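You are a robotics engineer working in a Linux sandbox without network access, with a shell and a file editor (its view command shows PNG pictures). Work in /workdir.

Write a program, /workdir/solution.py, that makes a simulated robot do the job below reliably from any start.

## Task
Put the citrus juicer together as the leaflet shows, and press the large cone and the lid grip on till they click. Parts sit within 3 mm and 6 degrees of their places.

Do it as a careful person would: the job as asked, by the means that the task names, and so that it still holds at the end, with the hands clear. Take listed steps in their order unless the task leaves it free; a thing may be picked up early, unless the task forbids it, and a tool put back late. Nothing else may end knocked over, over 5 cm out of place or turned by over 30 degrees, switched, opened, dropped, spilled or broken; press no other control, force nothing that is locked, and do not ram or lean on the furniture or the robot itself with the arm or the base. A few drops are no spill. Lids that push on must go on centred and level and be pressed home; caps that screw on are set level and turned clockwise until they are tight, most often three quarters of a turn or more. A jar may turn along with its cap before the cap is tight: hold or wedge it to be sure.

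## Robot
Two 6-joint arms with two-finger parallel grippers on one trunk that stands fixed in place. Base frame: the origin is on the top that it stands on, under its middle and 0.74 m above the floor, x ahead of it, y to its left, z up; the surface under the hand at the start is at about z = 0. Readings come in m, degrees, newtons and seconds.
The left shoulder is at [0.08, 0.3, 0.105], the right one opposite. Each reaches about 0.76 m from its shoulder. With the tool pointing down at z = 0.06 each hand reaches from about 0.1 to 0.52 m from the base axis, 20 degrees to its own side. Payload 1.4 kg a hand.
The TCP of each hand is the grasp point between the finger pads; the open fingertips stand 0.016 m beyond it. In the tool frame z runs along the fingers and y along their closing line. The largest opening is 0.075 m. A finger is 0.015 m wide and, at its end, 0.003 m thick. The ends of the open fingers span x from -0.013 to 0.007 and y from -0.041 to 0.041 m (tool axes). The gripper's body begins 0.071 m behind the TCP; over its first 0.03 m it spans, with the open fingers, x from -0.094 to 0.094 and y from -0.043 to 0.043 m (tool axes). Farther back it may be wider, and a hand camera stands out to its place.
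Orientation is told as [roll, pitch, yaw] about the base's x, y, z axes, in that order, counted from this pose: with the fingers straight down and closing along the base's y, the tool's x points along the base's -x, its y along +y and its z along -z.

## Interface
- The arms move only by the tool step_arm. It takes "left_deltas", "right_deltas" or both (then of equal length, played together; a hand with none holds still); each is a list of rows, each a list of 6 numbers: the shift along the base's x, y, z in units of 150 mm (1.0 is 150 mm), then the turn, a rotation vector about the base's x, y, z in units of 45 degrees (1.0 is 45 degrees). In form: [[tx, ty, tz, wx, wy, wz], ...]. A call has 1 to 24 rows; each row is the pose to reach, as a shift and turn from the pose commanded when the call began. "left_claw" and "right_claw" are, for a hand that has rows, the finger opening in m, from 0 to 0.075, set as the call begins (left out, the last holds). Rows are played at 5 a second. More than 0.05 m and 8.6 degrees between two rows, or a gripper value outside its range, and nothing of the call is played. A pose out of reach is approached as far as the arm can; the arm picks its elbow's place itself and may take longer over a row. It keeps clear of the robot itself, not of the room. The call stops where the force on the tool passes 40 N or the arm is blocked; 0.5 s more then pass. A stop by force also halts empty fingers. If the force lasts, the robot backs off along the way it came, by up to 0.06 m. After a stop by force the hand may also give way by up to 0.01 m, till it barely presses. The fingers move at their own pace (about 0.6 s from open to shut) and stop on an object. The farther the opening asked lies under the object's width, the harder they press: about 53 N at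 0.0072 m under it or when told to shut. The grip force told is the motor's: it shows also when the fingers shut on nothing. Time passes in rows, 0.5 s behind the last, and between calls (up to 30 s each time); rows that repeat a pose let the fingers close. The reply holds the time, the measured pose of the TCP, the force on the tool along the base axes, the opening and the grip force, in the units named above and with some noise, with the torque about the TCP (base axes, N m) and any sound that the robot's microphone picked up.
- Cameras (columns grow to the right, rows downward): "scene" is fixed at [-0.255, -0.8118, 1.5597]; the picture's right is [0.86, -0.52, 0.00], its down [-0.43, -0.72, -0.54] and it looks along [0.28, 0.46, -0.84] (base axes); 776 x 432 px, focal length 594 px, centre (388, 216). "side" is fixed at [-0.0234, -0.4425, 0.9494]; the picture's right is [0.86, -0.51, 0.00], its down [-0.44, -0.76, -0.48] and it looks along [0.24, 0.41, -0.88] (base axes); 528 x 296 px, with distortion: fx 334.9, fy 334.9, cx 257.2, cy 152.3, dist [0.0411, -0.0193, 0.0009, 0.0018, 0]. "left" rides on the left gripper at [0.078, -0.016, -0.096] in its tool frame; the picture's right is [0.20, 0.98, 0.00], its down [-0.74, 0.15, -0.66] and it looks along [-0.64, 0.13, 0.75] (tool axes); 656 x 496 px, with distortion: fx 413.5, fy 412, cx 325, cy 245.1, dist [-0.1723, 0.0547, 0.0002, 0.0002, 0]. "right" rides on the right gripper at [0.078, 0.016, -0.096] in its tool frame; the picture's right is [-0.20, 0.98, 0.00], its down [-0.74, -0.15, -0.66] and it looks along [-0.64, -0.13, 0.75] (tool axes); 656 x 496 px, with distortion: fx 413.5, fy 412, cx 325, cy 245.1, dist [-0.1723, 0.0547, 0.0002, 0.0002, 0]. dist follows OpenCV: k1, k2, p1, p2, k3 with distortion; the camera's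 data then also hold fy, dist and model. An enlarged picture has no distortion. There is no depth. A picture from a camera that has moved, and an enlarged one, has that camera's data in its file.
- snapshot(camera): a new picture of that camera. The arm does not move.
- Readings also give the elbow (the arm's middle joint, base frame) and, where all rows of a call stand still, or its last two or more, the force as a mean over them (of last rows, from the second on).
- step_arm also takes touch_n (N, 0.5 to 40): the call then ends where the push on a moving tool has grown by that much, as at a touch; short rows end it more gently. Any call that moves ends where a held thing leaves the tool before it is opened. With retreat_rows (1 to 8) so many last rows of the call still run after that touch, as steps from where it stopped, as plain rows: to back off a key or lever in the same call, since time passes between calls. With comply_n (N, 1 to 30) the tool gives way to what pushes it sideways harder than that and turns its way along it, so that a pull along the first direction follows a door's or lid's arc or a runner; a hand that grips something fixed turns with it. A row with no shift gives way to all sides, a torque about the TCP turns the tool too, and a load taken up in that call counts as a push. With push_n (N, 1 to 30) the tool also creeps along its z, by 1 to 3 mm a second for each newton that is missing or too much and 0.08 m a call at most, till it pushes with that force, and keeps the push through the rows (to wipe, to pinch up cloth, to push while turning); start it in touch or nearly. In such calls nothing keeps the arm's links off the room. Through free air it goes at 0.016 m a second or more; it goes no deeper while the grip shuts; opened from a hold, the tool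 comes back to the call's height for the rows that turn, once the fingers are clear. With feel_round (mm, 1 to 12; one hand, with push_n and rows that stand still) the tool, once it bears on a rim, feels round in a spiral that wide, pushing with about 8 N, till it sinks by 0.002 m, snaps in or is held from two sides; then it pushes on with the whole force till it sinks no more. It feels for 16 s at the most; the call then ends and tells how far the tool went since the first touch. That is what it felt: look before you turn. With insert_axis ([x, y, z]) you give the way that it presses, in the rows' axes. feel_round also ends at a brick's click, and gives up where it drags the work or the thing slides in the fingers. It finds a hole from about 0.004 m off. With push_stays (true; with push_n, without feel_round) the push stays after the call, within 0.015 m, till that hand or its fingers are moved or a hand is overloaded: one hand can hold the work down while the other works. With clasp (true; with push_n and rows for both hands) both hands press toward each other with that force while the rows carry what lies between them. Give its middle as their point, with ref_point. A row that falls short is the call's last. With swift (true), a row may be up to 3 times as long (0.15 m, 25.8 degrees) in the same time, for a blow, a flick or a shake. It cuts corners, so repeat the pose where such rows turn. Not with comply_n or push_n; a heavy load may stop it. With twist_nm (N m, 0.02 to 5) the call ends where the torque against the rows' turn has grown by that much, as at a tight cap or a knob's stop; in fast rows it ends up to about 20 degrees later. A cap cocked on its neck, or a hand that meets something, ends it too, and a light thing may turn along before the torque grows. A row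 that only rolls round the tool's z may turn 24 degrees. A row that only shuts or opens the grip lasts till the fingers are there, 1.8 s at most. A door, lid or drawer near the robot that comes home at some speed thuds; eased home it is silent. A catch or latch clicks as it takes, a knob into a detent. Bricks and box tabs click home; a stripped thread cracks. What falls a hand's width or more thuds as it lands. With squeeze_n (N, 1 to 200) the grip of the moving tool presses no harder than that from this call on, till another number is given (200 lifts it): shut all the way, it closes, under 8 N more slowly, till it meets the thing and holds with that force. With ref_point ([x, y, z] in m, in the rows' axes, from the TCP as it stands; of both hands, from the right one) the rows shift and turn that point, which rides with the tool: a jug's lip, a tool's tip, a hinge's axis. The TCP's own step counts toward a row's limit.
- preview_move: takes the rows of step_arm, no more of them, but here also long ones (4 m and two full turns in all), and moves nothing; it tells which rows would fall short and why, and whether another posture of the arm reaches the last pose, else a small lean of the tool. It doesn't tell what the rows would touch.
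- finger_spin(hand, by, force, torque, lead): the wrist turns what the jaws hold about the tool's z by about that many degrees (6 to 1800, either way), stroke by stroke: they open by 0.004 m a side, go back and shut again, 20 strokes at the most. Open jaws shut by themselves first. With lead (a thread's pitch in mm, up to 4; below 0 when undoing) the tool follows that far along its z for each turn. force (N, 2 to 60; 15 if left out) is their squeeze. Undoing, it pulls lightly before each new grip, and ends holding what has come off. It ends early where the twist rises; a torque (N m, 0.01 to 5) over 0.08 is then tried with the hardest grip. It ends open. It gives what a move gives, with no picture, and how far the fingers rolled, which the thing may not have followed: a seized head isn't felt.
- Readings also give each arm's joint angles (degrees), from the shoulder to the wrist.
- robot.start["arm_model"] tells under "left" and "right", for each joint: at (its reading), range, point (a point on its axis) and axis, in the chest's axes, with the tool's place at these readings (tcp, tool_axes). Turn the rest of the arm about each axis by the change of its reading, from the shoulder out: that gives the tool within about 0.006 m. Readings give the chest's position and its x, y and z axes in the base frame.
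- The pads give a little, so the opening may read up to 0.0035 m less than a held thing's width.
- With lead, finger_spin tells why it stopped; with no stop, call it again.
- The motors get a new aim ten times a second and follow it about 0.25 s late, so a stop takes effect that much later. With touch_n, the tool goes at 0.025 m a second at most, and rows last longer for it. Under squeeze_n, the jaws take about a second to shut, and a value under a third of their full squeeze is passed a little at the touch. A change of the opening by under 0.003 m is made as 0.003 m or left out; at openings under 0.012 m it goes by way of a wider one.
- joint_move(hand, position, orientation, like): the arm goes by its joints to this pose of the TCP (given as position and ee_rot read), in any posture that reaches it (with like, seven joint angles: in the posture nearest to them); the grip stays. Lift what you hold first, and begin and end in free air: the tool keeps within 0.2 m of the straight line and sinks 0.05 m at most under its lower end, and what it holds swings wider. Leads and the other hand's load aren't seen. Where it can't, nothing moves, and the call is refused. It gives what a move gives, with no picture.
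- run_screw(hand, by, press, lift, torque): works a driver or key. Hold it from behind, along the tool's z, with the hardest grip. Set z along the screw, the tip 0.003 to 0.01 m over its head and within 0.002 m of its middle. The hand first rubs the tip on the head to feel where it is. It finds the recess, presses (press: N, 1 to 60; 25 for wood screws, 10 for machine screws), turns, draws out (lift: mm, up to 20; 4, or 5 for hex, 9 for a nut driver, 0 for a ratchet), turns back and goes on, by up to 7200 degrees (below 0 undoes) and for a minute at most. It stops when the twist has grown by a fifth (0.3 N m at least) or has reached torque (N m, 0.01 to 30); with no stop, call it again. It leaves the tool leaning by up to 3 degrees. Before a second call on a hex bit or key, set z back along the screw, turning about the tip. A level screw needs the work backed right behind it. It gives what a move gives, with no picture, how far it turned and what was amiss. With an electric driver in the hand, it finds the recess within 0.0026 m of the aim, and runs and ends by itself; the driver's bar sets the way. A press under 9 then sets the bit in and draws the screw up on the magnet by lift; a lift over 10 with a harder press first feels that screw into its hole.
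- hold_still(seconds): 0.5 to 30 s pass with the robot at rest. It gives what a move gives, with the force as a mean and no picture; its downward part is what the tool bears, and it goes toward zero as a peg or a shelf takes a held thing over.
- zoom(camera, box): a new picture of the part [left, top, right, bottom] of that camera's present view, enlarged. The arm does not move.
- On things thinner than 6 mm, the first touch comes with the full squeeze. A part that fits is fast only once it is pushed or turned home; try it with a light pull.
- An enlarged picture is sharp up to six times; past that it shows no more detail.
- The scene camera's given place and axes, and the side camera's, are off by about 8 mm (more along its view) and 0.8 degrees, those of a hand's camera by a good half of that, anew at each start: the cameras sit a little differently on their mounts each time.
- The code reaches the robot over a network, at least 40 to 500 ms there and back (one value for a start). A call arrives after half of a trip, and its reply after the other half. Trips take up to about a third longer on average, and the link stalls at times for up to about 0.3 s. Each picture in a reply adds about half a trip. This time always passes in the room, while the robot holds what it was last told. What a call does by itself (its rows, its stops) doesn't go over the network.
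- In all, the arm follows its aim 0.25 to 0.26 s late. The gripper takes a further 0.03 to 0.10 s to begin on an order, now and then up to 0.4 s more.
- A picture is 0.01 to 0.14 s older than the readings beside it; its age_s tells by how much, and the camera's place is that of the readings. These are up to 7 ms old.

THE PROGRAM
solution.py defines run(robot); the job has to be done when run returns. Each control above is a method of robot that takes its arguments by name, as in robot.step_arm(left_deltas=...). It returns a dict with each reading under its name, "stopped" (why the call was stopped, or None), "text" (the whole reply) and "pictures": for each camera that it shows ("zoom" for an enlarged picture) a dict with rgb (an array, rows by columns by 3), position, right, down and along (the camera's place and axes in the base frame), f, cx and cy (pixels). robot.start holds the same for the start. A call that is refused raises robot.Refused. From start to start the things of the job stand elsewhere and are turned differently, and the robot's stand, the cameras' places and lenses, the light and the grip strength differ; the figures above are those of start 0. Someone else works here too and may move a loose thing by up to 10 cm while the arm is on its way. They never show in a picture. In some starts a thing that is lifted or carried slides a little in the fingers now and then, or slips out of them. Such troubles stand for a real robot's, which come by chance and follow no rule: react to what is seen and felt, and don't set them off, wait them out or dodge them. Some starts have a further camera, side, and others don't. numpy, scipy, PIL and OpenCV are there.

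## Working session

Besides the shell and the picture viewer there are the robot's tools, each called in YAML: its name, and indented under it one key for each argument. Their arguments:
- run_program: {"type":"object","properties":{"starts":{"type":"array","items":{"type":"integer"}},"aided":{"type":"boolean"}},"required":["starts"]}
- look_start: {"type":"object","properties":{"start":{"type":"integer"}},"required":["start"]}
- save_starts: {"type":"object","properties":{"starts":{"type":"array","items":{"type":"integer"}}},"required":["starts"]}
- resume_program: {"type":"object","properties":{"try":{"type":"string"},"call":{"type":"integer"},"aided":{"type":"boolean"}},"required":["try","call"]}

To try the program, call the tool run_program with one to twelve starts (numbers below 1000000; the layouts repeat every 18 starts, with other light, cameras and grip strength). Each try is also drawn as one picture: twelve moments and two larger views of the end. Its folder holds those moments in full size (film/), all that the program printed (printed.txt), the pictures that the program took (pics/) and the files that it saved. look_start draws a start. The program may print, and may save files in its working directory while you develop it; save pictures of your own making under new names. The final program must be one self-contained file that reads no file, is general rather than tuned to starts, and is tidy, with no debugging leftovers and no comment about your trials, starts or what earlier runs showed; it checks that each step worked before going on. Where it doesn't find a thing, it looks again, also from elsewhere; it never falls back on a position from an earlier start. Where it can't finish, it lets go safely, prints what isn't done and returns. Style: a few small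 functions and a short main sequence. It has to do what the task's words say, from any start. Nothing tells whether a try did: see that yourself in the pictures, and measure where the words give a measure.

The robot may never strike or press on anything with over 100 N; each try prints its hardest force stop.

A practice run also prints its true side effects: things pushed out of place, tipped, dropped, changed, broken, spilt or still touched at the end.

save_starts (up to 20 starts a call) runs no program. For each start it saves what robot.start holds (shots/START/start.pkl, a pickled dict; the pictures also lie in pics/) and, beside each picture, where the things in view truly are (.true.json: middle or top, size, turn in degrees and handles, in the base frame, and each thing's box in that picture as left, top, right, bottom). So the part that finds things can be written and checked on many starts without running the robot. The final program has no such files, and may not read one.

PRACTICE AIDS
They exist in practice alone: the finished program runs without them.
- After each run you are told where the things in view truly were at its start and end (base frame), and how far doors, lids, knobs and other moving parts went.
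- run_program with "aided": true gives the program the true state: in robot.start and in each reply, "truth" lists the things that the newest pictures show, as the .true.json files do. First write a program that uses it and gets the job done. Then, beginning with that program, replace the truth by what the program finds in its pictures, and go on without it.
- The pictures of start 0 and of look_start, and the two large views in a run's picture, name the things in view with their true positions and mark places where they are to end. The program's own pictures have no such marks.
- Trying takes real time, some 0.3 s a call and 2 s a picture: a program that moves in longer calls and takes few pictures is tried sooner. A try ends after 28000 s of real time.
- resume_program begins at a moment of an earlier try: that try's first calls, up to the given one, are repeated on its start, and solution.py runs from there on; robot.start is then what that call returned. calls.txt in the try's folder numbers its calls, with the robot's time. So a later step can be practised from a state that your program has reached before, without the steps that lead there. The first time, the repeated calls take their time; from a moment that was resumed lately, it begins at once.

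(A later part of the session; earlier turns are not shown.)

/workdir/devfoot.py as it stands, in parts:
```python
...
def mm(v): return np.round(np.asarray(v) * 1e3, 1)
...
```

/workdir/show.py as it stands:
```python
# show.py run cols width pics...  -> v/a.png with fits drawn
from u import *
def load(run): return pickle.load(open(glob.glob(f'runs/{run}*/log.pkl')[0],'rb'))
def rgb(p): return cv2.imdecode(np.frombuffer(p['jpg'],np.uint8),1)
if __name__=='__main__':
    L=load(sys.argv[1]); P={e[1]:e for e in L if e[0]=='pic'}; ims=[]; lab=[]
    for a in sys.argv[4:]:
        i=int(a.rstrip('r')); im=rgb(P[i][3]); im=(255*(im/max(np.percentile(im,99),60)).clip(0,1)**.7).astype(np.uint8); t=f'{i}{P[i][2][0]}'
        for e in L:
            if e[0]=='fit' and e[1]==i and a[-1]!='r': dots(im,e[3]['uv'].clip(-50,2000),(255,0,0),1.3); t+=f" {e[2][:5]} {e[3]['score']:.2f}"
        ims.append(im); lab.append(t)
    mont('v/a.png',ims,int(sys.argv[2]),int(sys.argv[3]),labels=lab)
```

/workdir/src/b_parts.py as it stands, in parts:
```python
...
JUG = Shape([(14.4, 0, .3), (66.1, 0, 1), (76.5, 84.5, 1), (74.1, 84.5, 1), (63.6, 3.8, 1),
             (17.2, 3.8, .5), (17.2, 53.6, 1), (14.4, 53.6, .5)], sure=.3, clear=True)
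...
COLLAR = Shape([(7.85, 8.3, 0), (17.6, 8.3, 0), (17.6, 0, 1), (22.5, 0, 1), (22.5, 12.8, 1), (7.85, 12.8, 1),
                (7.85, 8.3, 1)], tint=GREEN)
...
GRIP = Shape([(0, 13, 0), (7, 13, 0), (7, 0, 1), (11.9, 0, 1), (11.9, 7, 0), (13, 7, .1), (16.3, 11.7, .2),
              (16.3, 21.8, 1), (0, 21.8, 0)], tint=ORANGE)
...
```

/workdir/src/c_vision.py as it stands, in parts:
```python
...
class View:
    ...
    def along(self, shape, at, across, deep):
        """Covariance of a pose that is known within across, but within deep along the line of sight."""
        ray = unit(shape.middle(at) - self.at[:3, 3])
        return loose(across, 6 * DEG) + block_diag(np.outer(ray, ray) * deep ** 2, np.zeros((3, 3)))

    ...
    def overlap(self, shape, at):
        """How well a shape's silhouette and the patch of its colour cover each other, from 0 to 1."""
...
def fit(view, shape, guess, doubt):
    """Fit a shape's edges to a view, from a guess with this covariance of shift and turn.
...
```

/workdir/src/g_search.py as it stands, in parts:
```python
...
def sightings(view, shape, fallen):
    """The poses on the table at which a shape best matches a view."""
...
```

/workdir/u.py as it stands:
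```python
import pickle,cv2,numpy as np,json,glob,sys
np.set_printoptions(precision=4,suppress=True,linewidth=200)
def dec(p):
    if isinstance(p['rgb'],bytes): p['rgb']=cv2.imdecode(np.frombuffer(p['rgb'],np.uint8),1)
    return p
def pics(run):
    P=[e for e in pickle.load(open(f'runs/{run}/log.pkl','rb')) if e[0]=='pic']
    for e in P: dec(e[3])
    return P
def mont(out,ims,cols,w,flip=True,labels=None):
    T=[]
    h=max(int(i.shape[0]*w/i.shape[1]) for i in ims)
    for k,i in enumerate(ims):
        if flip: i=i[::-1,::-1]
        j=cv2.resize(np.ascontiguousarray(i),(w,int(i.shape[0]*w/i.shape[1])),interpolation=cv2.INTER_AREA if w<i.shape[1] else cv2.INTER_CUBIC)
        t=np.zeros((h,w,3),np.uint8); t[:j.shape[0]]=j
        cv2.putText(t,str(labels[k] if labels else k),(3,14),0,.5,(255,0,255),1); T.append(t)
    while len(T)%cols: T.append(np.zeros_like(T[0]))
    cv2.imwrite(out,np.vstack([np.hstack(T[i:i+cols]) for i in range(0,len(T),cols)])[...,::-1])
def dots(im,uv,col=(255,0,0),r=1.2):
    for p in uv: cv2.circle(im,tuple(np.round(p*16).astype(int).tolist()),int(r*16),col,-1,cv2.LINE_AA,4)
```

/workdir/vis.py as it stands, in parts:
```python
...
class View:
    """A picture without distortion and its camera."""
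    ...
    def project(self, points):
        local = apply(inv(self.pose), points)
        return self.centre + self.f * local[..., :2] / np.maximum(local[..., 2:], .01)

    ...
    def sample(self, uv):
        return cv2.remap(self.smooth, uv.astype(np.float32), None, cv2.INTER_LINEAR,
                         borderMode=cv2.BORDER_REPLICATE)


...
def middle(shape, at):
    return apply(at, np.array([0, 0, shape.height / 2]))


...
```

View /workdir/v/a.png

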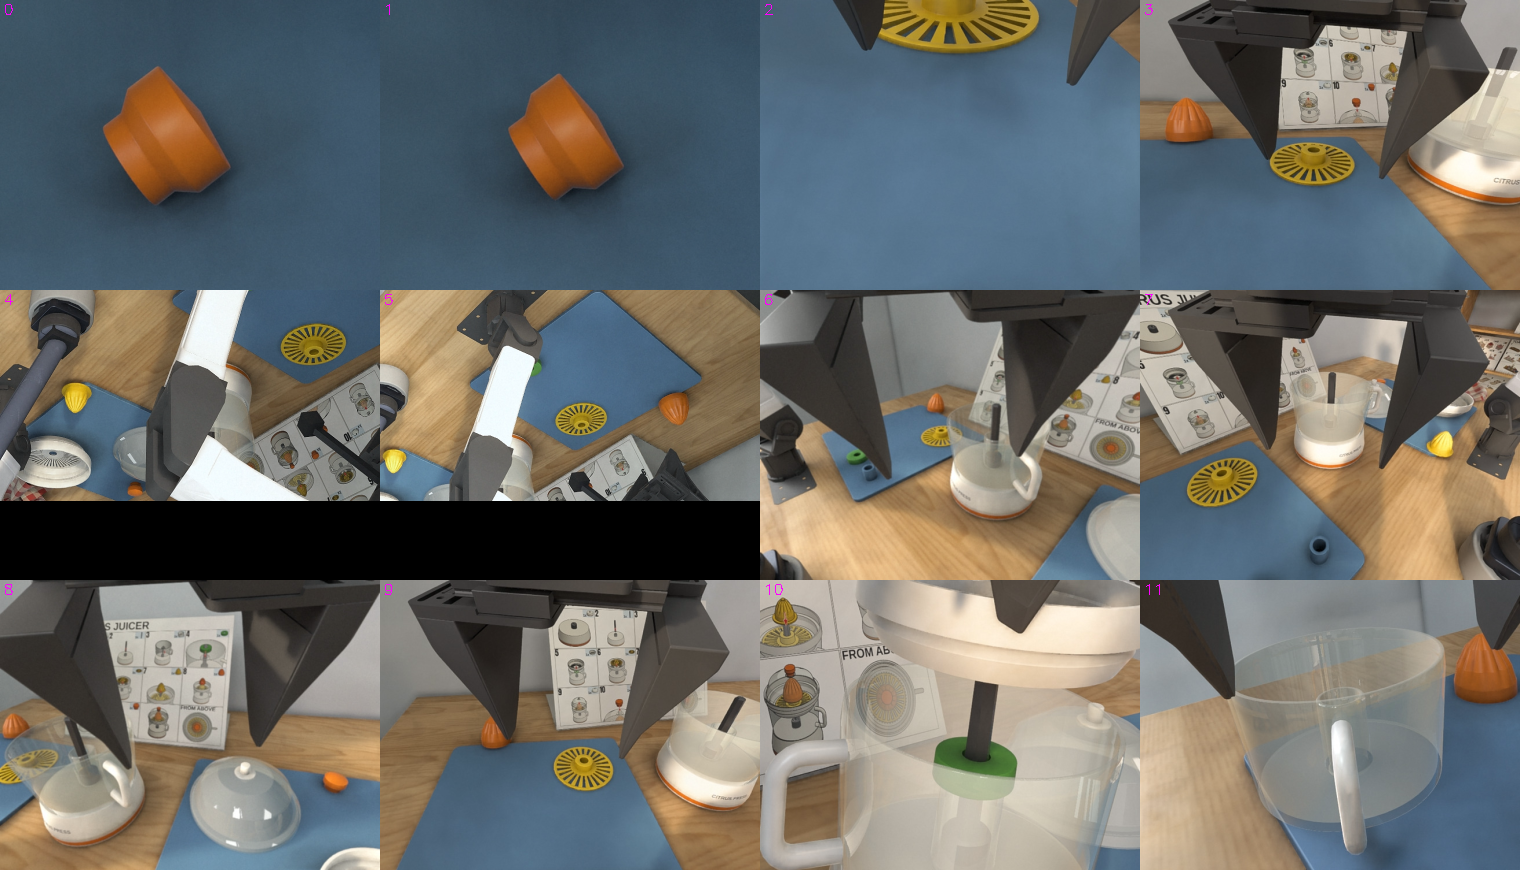

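```bash
cd /workdir; cat > t21.py <<'E'
from t10 import *
from show import load,rgb
def view_of(L,n):
    e=[e for e in L if e[0]=='pic' and e[1]==n][0]; p=e[3]; im=rgb(p)
    return View(p['at'],p['f'],p['centre'],im.shape[1::-1],im),p
if __name__=='__main__':
  for run,n,shape,name,fallen in (('022_start37',163,GRIP,'lid grip',True),('022_start37',172,GRIP,'lid grip',True),('022_start36',25,JUG,'juice jug',False),('022_start39',80,COLLAR,'green collar',True)):
    v,p=view_of(load(run),n); t=p['truth'][name]; print(run,n,t['centre'],t['tilt'],'cam',v.at[:3,3],'f',v.f)
    for g in sightings(v,shape,fallen):
        f=fit(v,shape,g,v.along(shape,g,.006,.025)); print('  ',mm(shape.middle(g)),g[:3,2],'->',mm(shape.middle(f.at)),f.at[:3,2],round(f.score,2),round(v.overlap(shape,f.at),2))
    if shape.tint:
        uv=v.project(np.array(t['centre'])[None]); lv=np.log(v.sample(uv[None])+8)[0,0]; print('tint',lv[:2]-lv[1:],uv)
E
python t21.py
```

```text
022_start37 163 [0.437, -0.192, 0.024] 68 cam [ 0.2822 -0.218   0.187 ] f 1369.8
   [ 434. -190.   19.] [ 0.468  -0.8106  0.352 ] -> [ 428.3 -188.9   23.7] [ 0.4787 -0.8041  0.3525] 0.43 0.78
   [ 428.  -187.    20.3] [ 0.5   -0.866  0.   ] -> [ 424.3 -188.6   26.7] [ 0.6072 -0.7718  0.1889] 0.26 0.72
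   [ 425. -193.   19.] [ 0.717  -0.6016  0.352 ] -> [ 433.6 -189.9   10.7] [ 0.6056 -0.7184  0.3423] 0.29 0.61
   [ 437. -184.   19.] [ 0.717  -0.6016  0.352 ] -> [ 424.8 -189.5   27.8] [ 0.5716 -0.7619  0.3045] 0.43 0.78
   [ 431.  -187.    20.3] [-0.9397 -0.342   0.    ] -> [ 431.7 -185.9   19.3] [-0.9242 -0.3782  0.0523] 0.18 0.59
   [ 422. -196.   19.] [ 0.468  -0.8106  0.352 ] -> [ 432.4 -189.3   19.5] [ 0.454  -0.7984  0.3955] 0.43 0.86
   [ 428.  -196.    17.6] [-0.2432  0.0885  0.9659] -> [ 454.6 -190.5  -12.6] [-0.3331  0.1296  0.9339] 0.27 0.58
   [ 434.  -190.    20.3] [ 0.766  -0.6428  0.    ] -> [ 433.4 -186.    14.5] [ 0.7089 -0.7046  0.0319] 0.18 0.7
tint [0.4597 0.547 ] [[355.8905 299.3975]]
022_start37 172 [0.437, -0.192, 0.024] 68 cam [ 0.286  -0.2162  0.1841] f 1215.2
   [ 434. -190.   19.] [ 0.468  -0.8106  0.352 ] -> [ 433.6 -189.5   19.2] [ 0.4541 -0.8074  0.3768] 0.41 0.88
   [ 437. -184.   19.] [ 0.717  -0.6016  0.352 ] -> [ 436.6 -187.4   14.7] [ 0.5495 -0.781   0.2968] 0.37 0.82
   [ 428. -193.   19.] [ 0.717  -0.6016  0.352 ] -> [ 435.2 -189.9   11.9] [ 0.5464 -0.7709  0.3274] 0.33 0.72
   [ 431.  -196.    17.6] [-0.1983  0.1664  0.9659] -> [ 426.5 -196.9   26.3] [-0.2685  0.1638  0.9493] 0.27 0.58
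   [ 431.  -196.    17.6] [-0.2432  0.0885  0.9659] -> [ 432.5 -195.    20. ] [-0.2462  0.1707  0.9541] 0.26 0.63
   [ 425.  -196.    20.3] [0.5   0.866 0.   ] -> [ 433.8 -195.6    1.2] [0.4726 0.8788 0.066 ] 0.16 0.34
   [ 425.  -190.    20.3] [ 0.5   -0.866  0.   ] -> [ 422.7 -191.3   29.6] [ 0.5084 -0.8261  0.2432] 0.4 0.75
   [ 428.  -196.    17.6] [-0.2588  0.      0.9659] -> [ 439.5 -194.6    7.8] [-0.3056  0.1373  0.9422] 0.26 0.59
tint [0.4668 0.5844] [[329.518 293.987]]
022_start36 25 [0.249, 0.348, 0.051] 0 cam [0.1529 0.1038 0.1892] f 716.7
   [131.  580.   46.2] [0. 0. 1.] -> [133.5 576.8  49.8] [-0.035   0.0413  0.9985] 0.11 1.0
   [159.  316.   46.2] [0. 0. 1.] -> [154.3 313.2  54.5] [0.0286 0.0812 0.9963] 0.13 1.0
   [ 77.  583.   46.2] [0. 0. 1.] -> [ 80.2 574.9  44.9] [-0.0224 -0.0477  0.9986] 0.14 1.0
   [577.  704.   46.2] [0. 0. 1.] -> [575.  702.1  45.8] [ 0.0445 -0.005   0.999 ] 0.1 1.0
022_start39 80 [0.186, 0.224, 0.015] 0 cam [ 0.1002 -0.2082  0.2757] f 359.0
   [192.  228.   10.4] [0. 0. 1.] -> [195.  233.6   7.8] [-0.0151  0.0063  0.9999] 0.55 0.81
   [192.  228.   10.4] [ 0.  0. -1.] -> [195.1 234.3   7.6] [ 0.0274  0.0114 -0.9996] 0.37 0.8
   [192. 225.  16.] [-0.1983 -0.1664  0.9659] -> [194.6 226.9  12.9] [-0.0982 -0.0293  0.9947] 0.48 0.75
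   [192. 225.  16.] [-0.1294 -0.2241  0.9659] -> [194.9 228.4  12.4] [-0.0917 -0.0572  0.9941] 0.45 0.74
   [192. 225.  16.] [-0.0449 -0.2549  0.9659] -> [196.  239.    4.8] [-0.0276 -0.0277  0.9992] 0.53 0.81
   [186. 222.  16.] [0.2588 0.     0.9659] -> [184.7 228.4  13.3] [ 0.2498 -0.0531  0.9668] 0.38 0.69
   [186. 219.  16.] [0.2432 0.0885 0.9659] -> [184.9 227.4  12. ] [0.2192 0.0294 0.9752] 0.38 0.7
   [192. 222.  16.] [-0.2432 -0.0885  0.9659] -> [193.9 222.8  15.2] [-0.1083 -0.0063  0.9941] 0.48 0.74
tint [-0.431  0.606] [[491.4522 211.52  ]]
```

```bash
cd /workdir && wc -l src/*.py && cat mk.sh && cat src/a_*.py src/b_*.py
```

```text
  233 src/a_geometry.py
   70 src/b_parts.py
  174 src/c_vision.py
  194 src/d_belief.py
  214 src/e_arm.py
  270 src/f_plan.py
  160 src/g_search.py
  260 src/h_job.py
 1575 total
#!/bin/sh
# mk.sh [final]: build solution.py from src/
cd /workdir; cat src/[a-h]_*.py > solution.py; [ "$1" = final ] || cat devfoot.py $1 >> solution.py; python -m pyflakes solution.py 2>/dev/null | head; python -c "import ast;ast.parse(open('solution.py').read())"
"""Put the citrus juicer together with two arms.

Every part is found by fitting its outline to the pictures of the hand cameras. One Kalman filter
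holds the parts' poses and the errors of the arms' readings. One arm carries each part to the
juicer while the other watches from the side; the part is lined up by both cameras, lowered by
touch, and checked before the next one is fetched.
"""
import contextlib
import itertools
from collections import namedtuple

import cv2
import numpy as np
from numpy.linalg import inv, norm
from scipy.linalg import block_diag
from scipy.spatial import ConvexHull
from scipy.spatial.transform import Rotation

X, Y, Z = np.eye(3)
DEG = np.pi / 180
RANDOM = np.random.default_rng(0)


class Setback(Exception):
    """A step did not work out."""


# ---------------------------------------------------------------- geometry

def unit(v):
    return v / np.maximum(norm(v, axis=-1, keepdims=True), 1e-12)


def skew(v):
    return np.cross(np.eye(3), np.asarray(v)[..., None, :])


def pose(turn=(0, 0, 0), shift=(0, 0, 0)):
    """4 x 4 poses from rotation vectors and shifts."""
    turn, shift = np.broadcast_arrays(np.asarray(turn, float), shift)
    k, angle = skew(unit(turn)), norm(turn, axis=-1)[..., None, None]
    at = np.zeros(turn.shape[:-1] + (4, 4))
    at[..., :3, :3] = np.eye(3) + np.sin(angle) * k + (1 - np.cos(angle)) * k @ k
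    at[..., :3, 3], at[..., 3, 3] = shift, 1
    return at


def framed(axes, origin):
    """The pose with these three axes."""
    return pose(Rotation.from_matrix(np.transpose(axes)).as_rotvec(), origin)


def raised(at, height):
    return pose(shift=np.multiply.outer(height, Z)) @ at


def apply(at, points):
    return points @ at[:3, :3].T + at[:3, 3]


def change(before, after):
    """Shifts and rotation vectors that lead from poses to poses."""
    turn = after[..., :3, :3] @ before[..., :3, :3].swapaxes(-1, -2)
    turn = Rotation.from_matrix(turn.reshape(-1, 3, 3)).as_rotvec().reshape(turn.shape[:-1])
    return np.concatenate([after[..., :3, 3] - before[..., :3, 3], turn], -1)


def changed(at, step, centre=None):
    """The pose after shifts and turns about a point, by default its origin."""
    centre = at[:3, 3] if centre is None else centre
    return pose(step[..., 3:], centre + step[..., :3]) @ pose(shift=-centre) @ at


def adjoint(at):
    """Maps a small shift and turn in a frame's own axes to the world's axes and origin."""
    turn = at[:3, :3]
    return np.block([[turn, skew(at[:3, 3]) @ turn], [np.zeros((3, 3)), turn]])


def angle_between(a, b):
    return np.arctan2(norm(np.cross(a, b)), a @ b)


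def turn_between(a, b):
    return unit(np.cross(a, b)) * angle_between(a, b)


def pointing(bearing, tilt):
    """Tool poses whose fingers lean by tilt from straight down toward a bearing."""
    return pose(np.multiply.outer(bearing, Z)) @ pose(np.multiply.outer(np.pi - tilt, Y))


def eased(count):
    """Shares of a way that begin and end gently."""
    return (1 - np.cos(np.pi * np.arange(1, count + 1) / count)) / 2


def grid(*values):
    """All combinations of the values, one array for each."""
    return [a.ravel() for a in np.meshgrid(*values, indexing='ij')]


class Solid:
    """The convex hull of some corners."""

    def __init__(self, corners):
        hull = ConvexHull(corners)
        self.corners, self.planes = corners[hull.vertices], np.unique(hull.equations.round(6), axis=0)
        shares = np.array([(i, j, 4 - i - j) for i in range(5) for j in range(5 - i)]) / 4
        self.skin = np.unique((shares @ corners[hull.simplices]).reshape(-1, 3).round(4), axis=0)

    def gaps(self, points):
        return (points @ self.planes[:, :3].T + self.planes[:, 3]).max(-1)

    def hides(self, points, eye):
        near, far = (p @ self.planes[:, :3].T + self.planes[:, 3] - .001 for p in (points, eye))
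        cut = near / np.where(near == far, 1e-9, near - far)
        enter = np.where(near > 0, np.where(far < 0, cut, 2), 0).max(-1)
        return enter < np.where((far > 0) & (near <= 0), cut, 1).min(-1)


def box(*spans):
    return Solid(np.column_stack(grid(*spans)) / 1000)


class Shape:
    """A solid of revolution. outline: (radius, height, weight of that ring as an edge) in mm, from
    the bottom outward, up and inward again. lines: further edges, as (weight, chain of points).
    sure: the least share of its edges that a picture of it shows. tube: its lines are this thick."""

    def __init__(self, outline, lines=(), sure=.5, clear=False, smooth=True, tube=0, tint=None):
        outline = np.array(outline, float)
        self.rz, self.weights = outline[:, :2] / 1000, outline[:, 2]
        self.sure, self.clear, self.smooth, self.tube, self.keyed = sure, clear, smooth, tube / 1000, bool(lines)
        self.radius, self.height = self.rz.max(0)
        self.size, self.tint = max(self.radius, self.height / 2), tint
        self.grain = np.clip(self.radius / 16, .0015, .003)
        self.normals = unit(np.diff(self.rz, axis=0)[:, ::-1] * [1, -1])
        chains = [(weight, np.array(chain) / 1000) for weight, chain in lines]
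        self.lines = [(weight, a, b) for weight, chain in chains for a, b in zip(chain, chain[1:])]
        self.skin = self.surface()
        ways = np.vstack([self.ring(1, z, 12, 0)[:, :3] for z in (-3, 0, 3)])
        self.hull = Solid(self.skin[(self.skin @ ways.T).argmax(0)])
        self.envelope = np.vstack([self.ring(norm(self.skin[:, :2], axis=1).max() + .008, z, 12, 0)[:, :3]
                                   for z in (-.008, self.height + .008)])

    def surface(self):
        """Points all over the shape."""
        rz = np.vstack([np.linspace(a, b, int(norm(b - a) / .008) + 2)[:-1]
                        for a, b in zip(self.rz, self.rz[1:])])
        rings = [self.ring(r, z, int(r * 700) + 6, 0)[:, :3] for r, z in rz]
        lines = [np.linspace(a, b, 5) + way * self.tube / 2 for _, a, b in self.lines for way in (X, Y, Z, -Y, -Z)]
        return np.vstack(lines if self.tube else rings + lines[::5])

    @staticmethod
    def ring(r, z, count, weight):
        a = np.linspace(0, 2 * np.pi, count, endpoint=False)
        c, s, one = np.cos(a), np.sin(a), np.ones(count)
        return np.c_[r * c, r * s, z * one, -s, c, 0 * one, weight * one]

    def edges(self, eye):
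        """Points, directions and weights of the edges for an eye, all in the shape's frame."""
        gap = self.size / 14
        found = []
        for i, ((r, z), weight) in enumerate(zip(self.rz, self.weights)):
            ring = self.ring(r, z, int(np.clip(2 * np.pi * r / gap, 30, 80)), weight)
            if self.smooth and not self.clear and 0 < i < len(self.normals):
                sight = np.c_[unit(ring[:, :2]) @ eye[:2] - r, eye[2] - ring[:, 2]]
                ring[(sight @ self.normals[i - 1]) * (sight @ self.normals[i]) < 0, 6] = 1
            found.append(ring[ring[:, 6] > 0])
        for weight, a, b in self.straight_edges(eye):
            count = max(int(norm(b - a) / gap + .8), 2)
            along = (np.arange(count)[:, None] + .5) / count
            found.append(np.c_[a + along * (b - a), np.tile(np.r_[unit(b - a), weight], (count, 1))])
        found = np.vstack(found)
        if not self.clear:
            found = found[~self.hides(found[:, :3], eye)]
        return found[:, :3], found[:, 3:6], found[:, 6]

    def straight_edges(self, eye):
        """Its lines, and those along which its outer faces turn away from the eye."""
        if self.tube:
            return [(weight, *(np.array([a, b]) + side * self.tube * unit(np.cross(b - a, eye - a))))
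                    for weight, a, b in self.lines for side in (.5, -.5)]
        lines = list(self.lines)
        for a, b, (nr, nz) in zip(self.rz, self.rz[1:], self.normals):
            c = (nr * a[0] - nz * (eye[2] - a[1])) / max(nr * np.hypot(*eye[:2]), 1e-9)
            if self.smooth and nr > .1 and abs(c) < 1:
                for t in np.arctan2(eye[1], eye[0]) + np.array([1, -1]) * np.arccos(c):
                    lines.append((1, *(np.array([r * np.cos(t), r * np.sin(t), z]) for r, z in (a, b))))
        return lines

    def hides(self, points, eye):
        """Which of the points lie behind the solid."""
        ray = unit(eye - points)
        p = points + ray * .0012 + unit(points * [1, 1, 0]) * 5e-5
        (r0, z0), (r1, z1) = self.rz[:-1].T, self.rz[1:].T
        z1 = np.where(z1 == z0, z0 + 1e-6, z1)
        slope = (r1 - r0) / (z1 - z0)
        r, dr = r0 + slope * (p[:, 2:] - z0), slope * ray[:, 2:]
        a = (ray[:, :2] ** 2).sum(1)[:, None] - dr * dr
        b = (ray[:, :2] * p[:, :2]).sum(1)[:, None] - r * dr
        c = (p[:, :2] ** 2).sum(1)[:, None] - r * r
        hidden = np.zeros(len(p), bool)
        with np.errstate(invalid='ignore', divide='ignore'):
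            for sign in (1, -1):
                t = (-b + sign * np.sqrt(b * b - a * c)) / a
                z = p[:, 2:] + t * ray[:, 2:]
                hidden |= ((t > 0) & ((z - z0) * (z - z1) <= 0)).any(1)
        return hidden

    def middle(self, at):
        return apply(at, Z * self.height / 2)

    def sample(self, at):
        """Some sixty points of its skin."""
        return apply(at, self.skin[::len(self.skin) // 60 + 1])

    def resting(self, tilt, bearing=0.):
        """The pose in which it lies on the table, tilted toward a bearing, with its middle over the origin."""
        at = pose(Z * bearing) @ pose(Y * tilt)
        return pose(shift=-np.r_[self.middle(at)[:2], apply(at, self.skin)[:, 2].min()]) @ at

    def tilts(self):
        """The tilts other than upright at which it can lie."""
        hull = ConvexHull(np.vstack([self.rz, self.rz * [-1, 1]]))
        centre, found = np.array([0, self.skin[:, 2].mean()]), []
        for (a, b), (nr, nz, _) in zip(hull.points[hull.simplices], hull.equations):
            if nr > -1e-6 and nz > -.99 and -.1 < (centre - a) @ (b - a) / norm(b - a) ** 2 < 1.1 and norm(b - a) > .009:
                found.append(np.arctan2(abs(nr), -nz))
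        return found


# ---------------------------------------------------------------- the parts and the hand (mm)

def hexagon(across, z):
    corners = np.arange(30, 391, 60) * DEG
    return np.c_[np.cos(corners), np.sin(corners), np.ones(7)] * [across / 3 ** .5, across / 3 ** .5, z]


# tints: the logarithms of red to green and of green to blue, and how far each may be off
GREEN, YELLOW, ORANGE = ((-.45, .6), (.25, .4)), ((.2, 1.2), (.17, .55)), ((.62, .85), (.2, .4))

BASE = Shape([(0, 0, 0), (73, 0, 0), (73.6, 3, 1), (74.4, 10, 1), (75, 19, 0), (68.7, 55.3, 1),
              (12.7, 55.3, 1), (12.7, 73.4, 0), (11.5, 75, .5), (0, 75, 0)])
SOCKET = Shape([(0, 0, 0), (12.7, 0, 1), (12.7, 18.1, .3), (11.5, 19.7, .5), (0, 19.7, 0)],
               lines=[(2, hexagon(13, 19.7))], sure=.35)
SHAFT = Shape([(0, 0, 0), (6, 3, 0), (6, 105, 0), (4, 108, 0), (0, 108, 0)], smooth=False,
              lines=[(1, pair) for pair in zip(hexagon(12, 3)[:6], hexagon(12, 105))]
              + [(1, hexagon(8, 108)), (1, hexagon(12, 105))])
HOLDER = Shape([(0, 0, 0), (10.5, 0, 1), (10.5, 25, 1), (7.5, 25, 0), (7.5, 0, 0)])
RACKED_SHAFT = Shape([(0, 0, 0), (10.5, 0, .5), (10.5, 25, .5), (6.6, 25, 0), (6.6, 105, 0), (4, 108, .5), (0, 108, 0)])
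JUG = Shape([(14.4, 0, .3), (66.1, 0, 1), (76.5, 84.5, 1), (74.1, 84.5, 1), (63.6, 3.8, 1),
             (17.2, 3.8, .5), (17.2, 53.6, 1), (14.4, 53.6, .5)], sure=.3, clear=True)
HANDLE = Shape([(0, 0, 0), (60, 84, 0)], clear=True, tube=11, sure=.3,
               lines=[(1, [(77, 0, 71), (98, 0, 71), (108, 0, 60), (103, 0, 32), (92, 0, 23), (71, 0, 23)])])
COLLAR = Shape([(7.85, 8.3, 0), (17.6, 8.3, 0), (17.6, 0, 1), (22.5, 0, 1), (22.5, 12.8, 1), (7.85, 12.8, 1),
                (7.85, 8.3, 1)], tint=GREEN)
STRAINER = Shape([(7.6, 0, 0), (61.4, 0, 1), (72, 14, 0), (72, 20.4, 0), (79.5, 20.4, 1), (79.5, 40, 1),
                  (76.5, 40, 1), (76.5, 26.4, .5), (68.9, 25, 0), (68.9, 13, .5), (59, 2.8, 0),
                  (7.6, 2.8, 1), (7.6, 0, 0)])
DISC = Shape([(0, 0, 0), (54, 0, 1), (54, 2.4, 1), (16, 2.6, .5), (16, 16.5, 1), (7.7, 16.5, 1), (7.7, 0, 0)],
             tint=YELLOW)
SMALL_CONE = Shape([(0, 0, 0), (27.5, 0, 1), (27.5, 2.5, 1), (21.5, 2.5, .3), (21.4, 11.5, 0), (19, 24.4, 0),
                    (10.7, 39.6, 0), (3.3, 46.2, 0), (0, 46.2, 0)], tint=YELLOW)
LARGE_CONE = Shape([(0, 0, 0), (29.5, 0, 1), (29.5, 11.2, .3), (25.8, 27.7, 0), (15.5, 47.3, 0),
                    (2.8, 58.4, 0), (0, 58.4, 0)], tint=ORANGE)
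LID = Shape([(80.5, 0, 0), (83.5, .3, 1), (83.5, 10.1, 1), (76.4, 12.9, .5), (66.2, 40.5, .5), (40, 57.6, .5),
             (15.1, 58.5, 0), (15.1, 60.8, 1), (6.7, 60.8, .5), (6.7, 74, 1), (0, 74, 0)], sure=.4, clear=True)
GRIP = Shape([(0, 13, 0), (7, 13, 0), (7, 0, 1), (11.9, 0, 1), (11.9, 7, 0), (13, 7, .1), (16.3, 11.7, .2),
              (16.3, 21.8, 1), (0, 21.8, 0)], tint=ORANGE)

# pinch: radius, height and width of the place where it is held. gape: how much wider the fingers open.
# host: the part that it meets first. bed: the one that centres it in the end.
# entry, seat: heights of its foot over the base's foot where it meets its host and where it ends.
Design = namedtuple('Design', 'name shape pinch host bed entry seat weight gape hexagon click',
                    defaults=(.2, .02, False, False))
STEPS = [Design('shaft', SHAFT, (0, .085, .012), 'socket', 'socket', .075, .055, hexagon=True),
         Design('jug', JUG, (0, .043, .0344), 'shaft', 'base', .163, .0553, weight=2.5),
         Design('collar', COLLAR, (0, .009, .045), 'shaft', 'jug', .1565, .1022),
         Design('strainer', STRAINER, (.078, .035, .003), 'shaft', 'base', .163, .1195, weight=1),
         Design('pulp disc', DISC, (0, .0116, .032), 'shaft', 'strainer', .163, .1232),
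         Design('small cone', SMALL_CONE, (0, .0125, .042), 'shaft', 'pulp disc', .163, .1394, gape=.009,
                hexagon=True),
         Design('large cone', LARGE_CONE, (0, .009, .059), 'small cone', 'small cone', .185, .1433, click=True),
         Design('lid', LID, (0, .071, .0134), 'strainer', 'strainer', .1595, .1525, weight=1, gape=.011),
         Design('lid grip', GRIP, (0, .017, .0326), 'lid', 'lid', .2265, .2135, click=True)]

FINGER_EDGE = np.array([(6.5, 18.3, -38), (6.2, 7.55, -11.7), (5.9, 2.8, 15.7), (5.5, .2, 16), (-5.4, .2, 15.9),
                        (-18.2, .2, 1.5), (-50, 2.2, -35)])
OPEN_FINGERS = Shape([(0, -20, 0), (20, 0, 0)], clear=True, smooth=False,
                     lines=[(1, (FINGER_EDGE + [0, 37.5, 0]) * [1, side, 1]) for side in (1, -1)])
FINGER = np.array([(6, 0, 16), (6, 3, 16), (-6, 0, 16), (-6, 3, 16), (8, 26, -52), (-92, 0, -47),
                   (-92, 27, -47), (8, 0, -71), (8, 27, -71), (-92, 0, -71), (-92, 27, -71)]) / 1000
FINGERS = [Solid(FINGER * [1, side, 1]) for side in (1, -1)]
HAND = [box((-94, 10), (-50, 50), (-101, -66)), box((-80, -8), (-35, 35), (-200, -100))]
CAMERA = box((-15, 15), (-15, 15), (-22, 6))
LINK = box((-32, 32), (-32, 32), (-32, 32))
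POST = Shape([(0, 0, 0), (50, 0, 0), (30, 100, 0), (30, 500, 0)])
PAD = .011
WIDEST = .075
```

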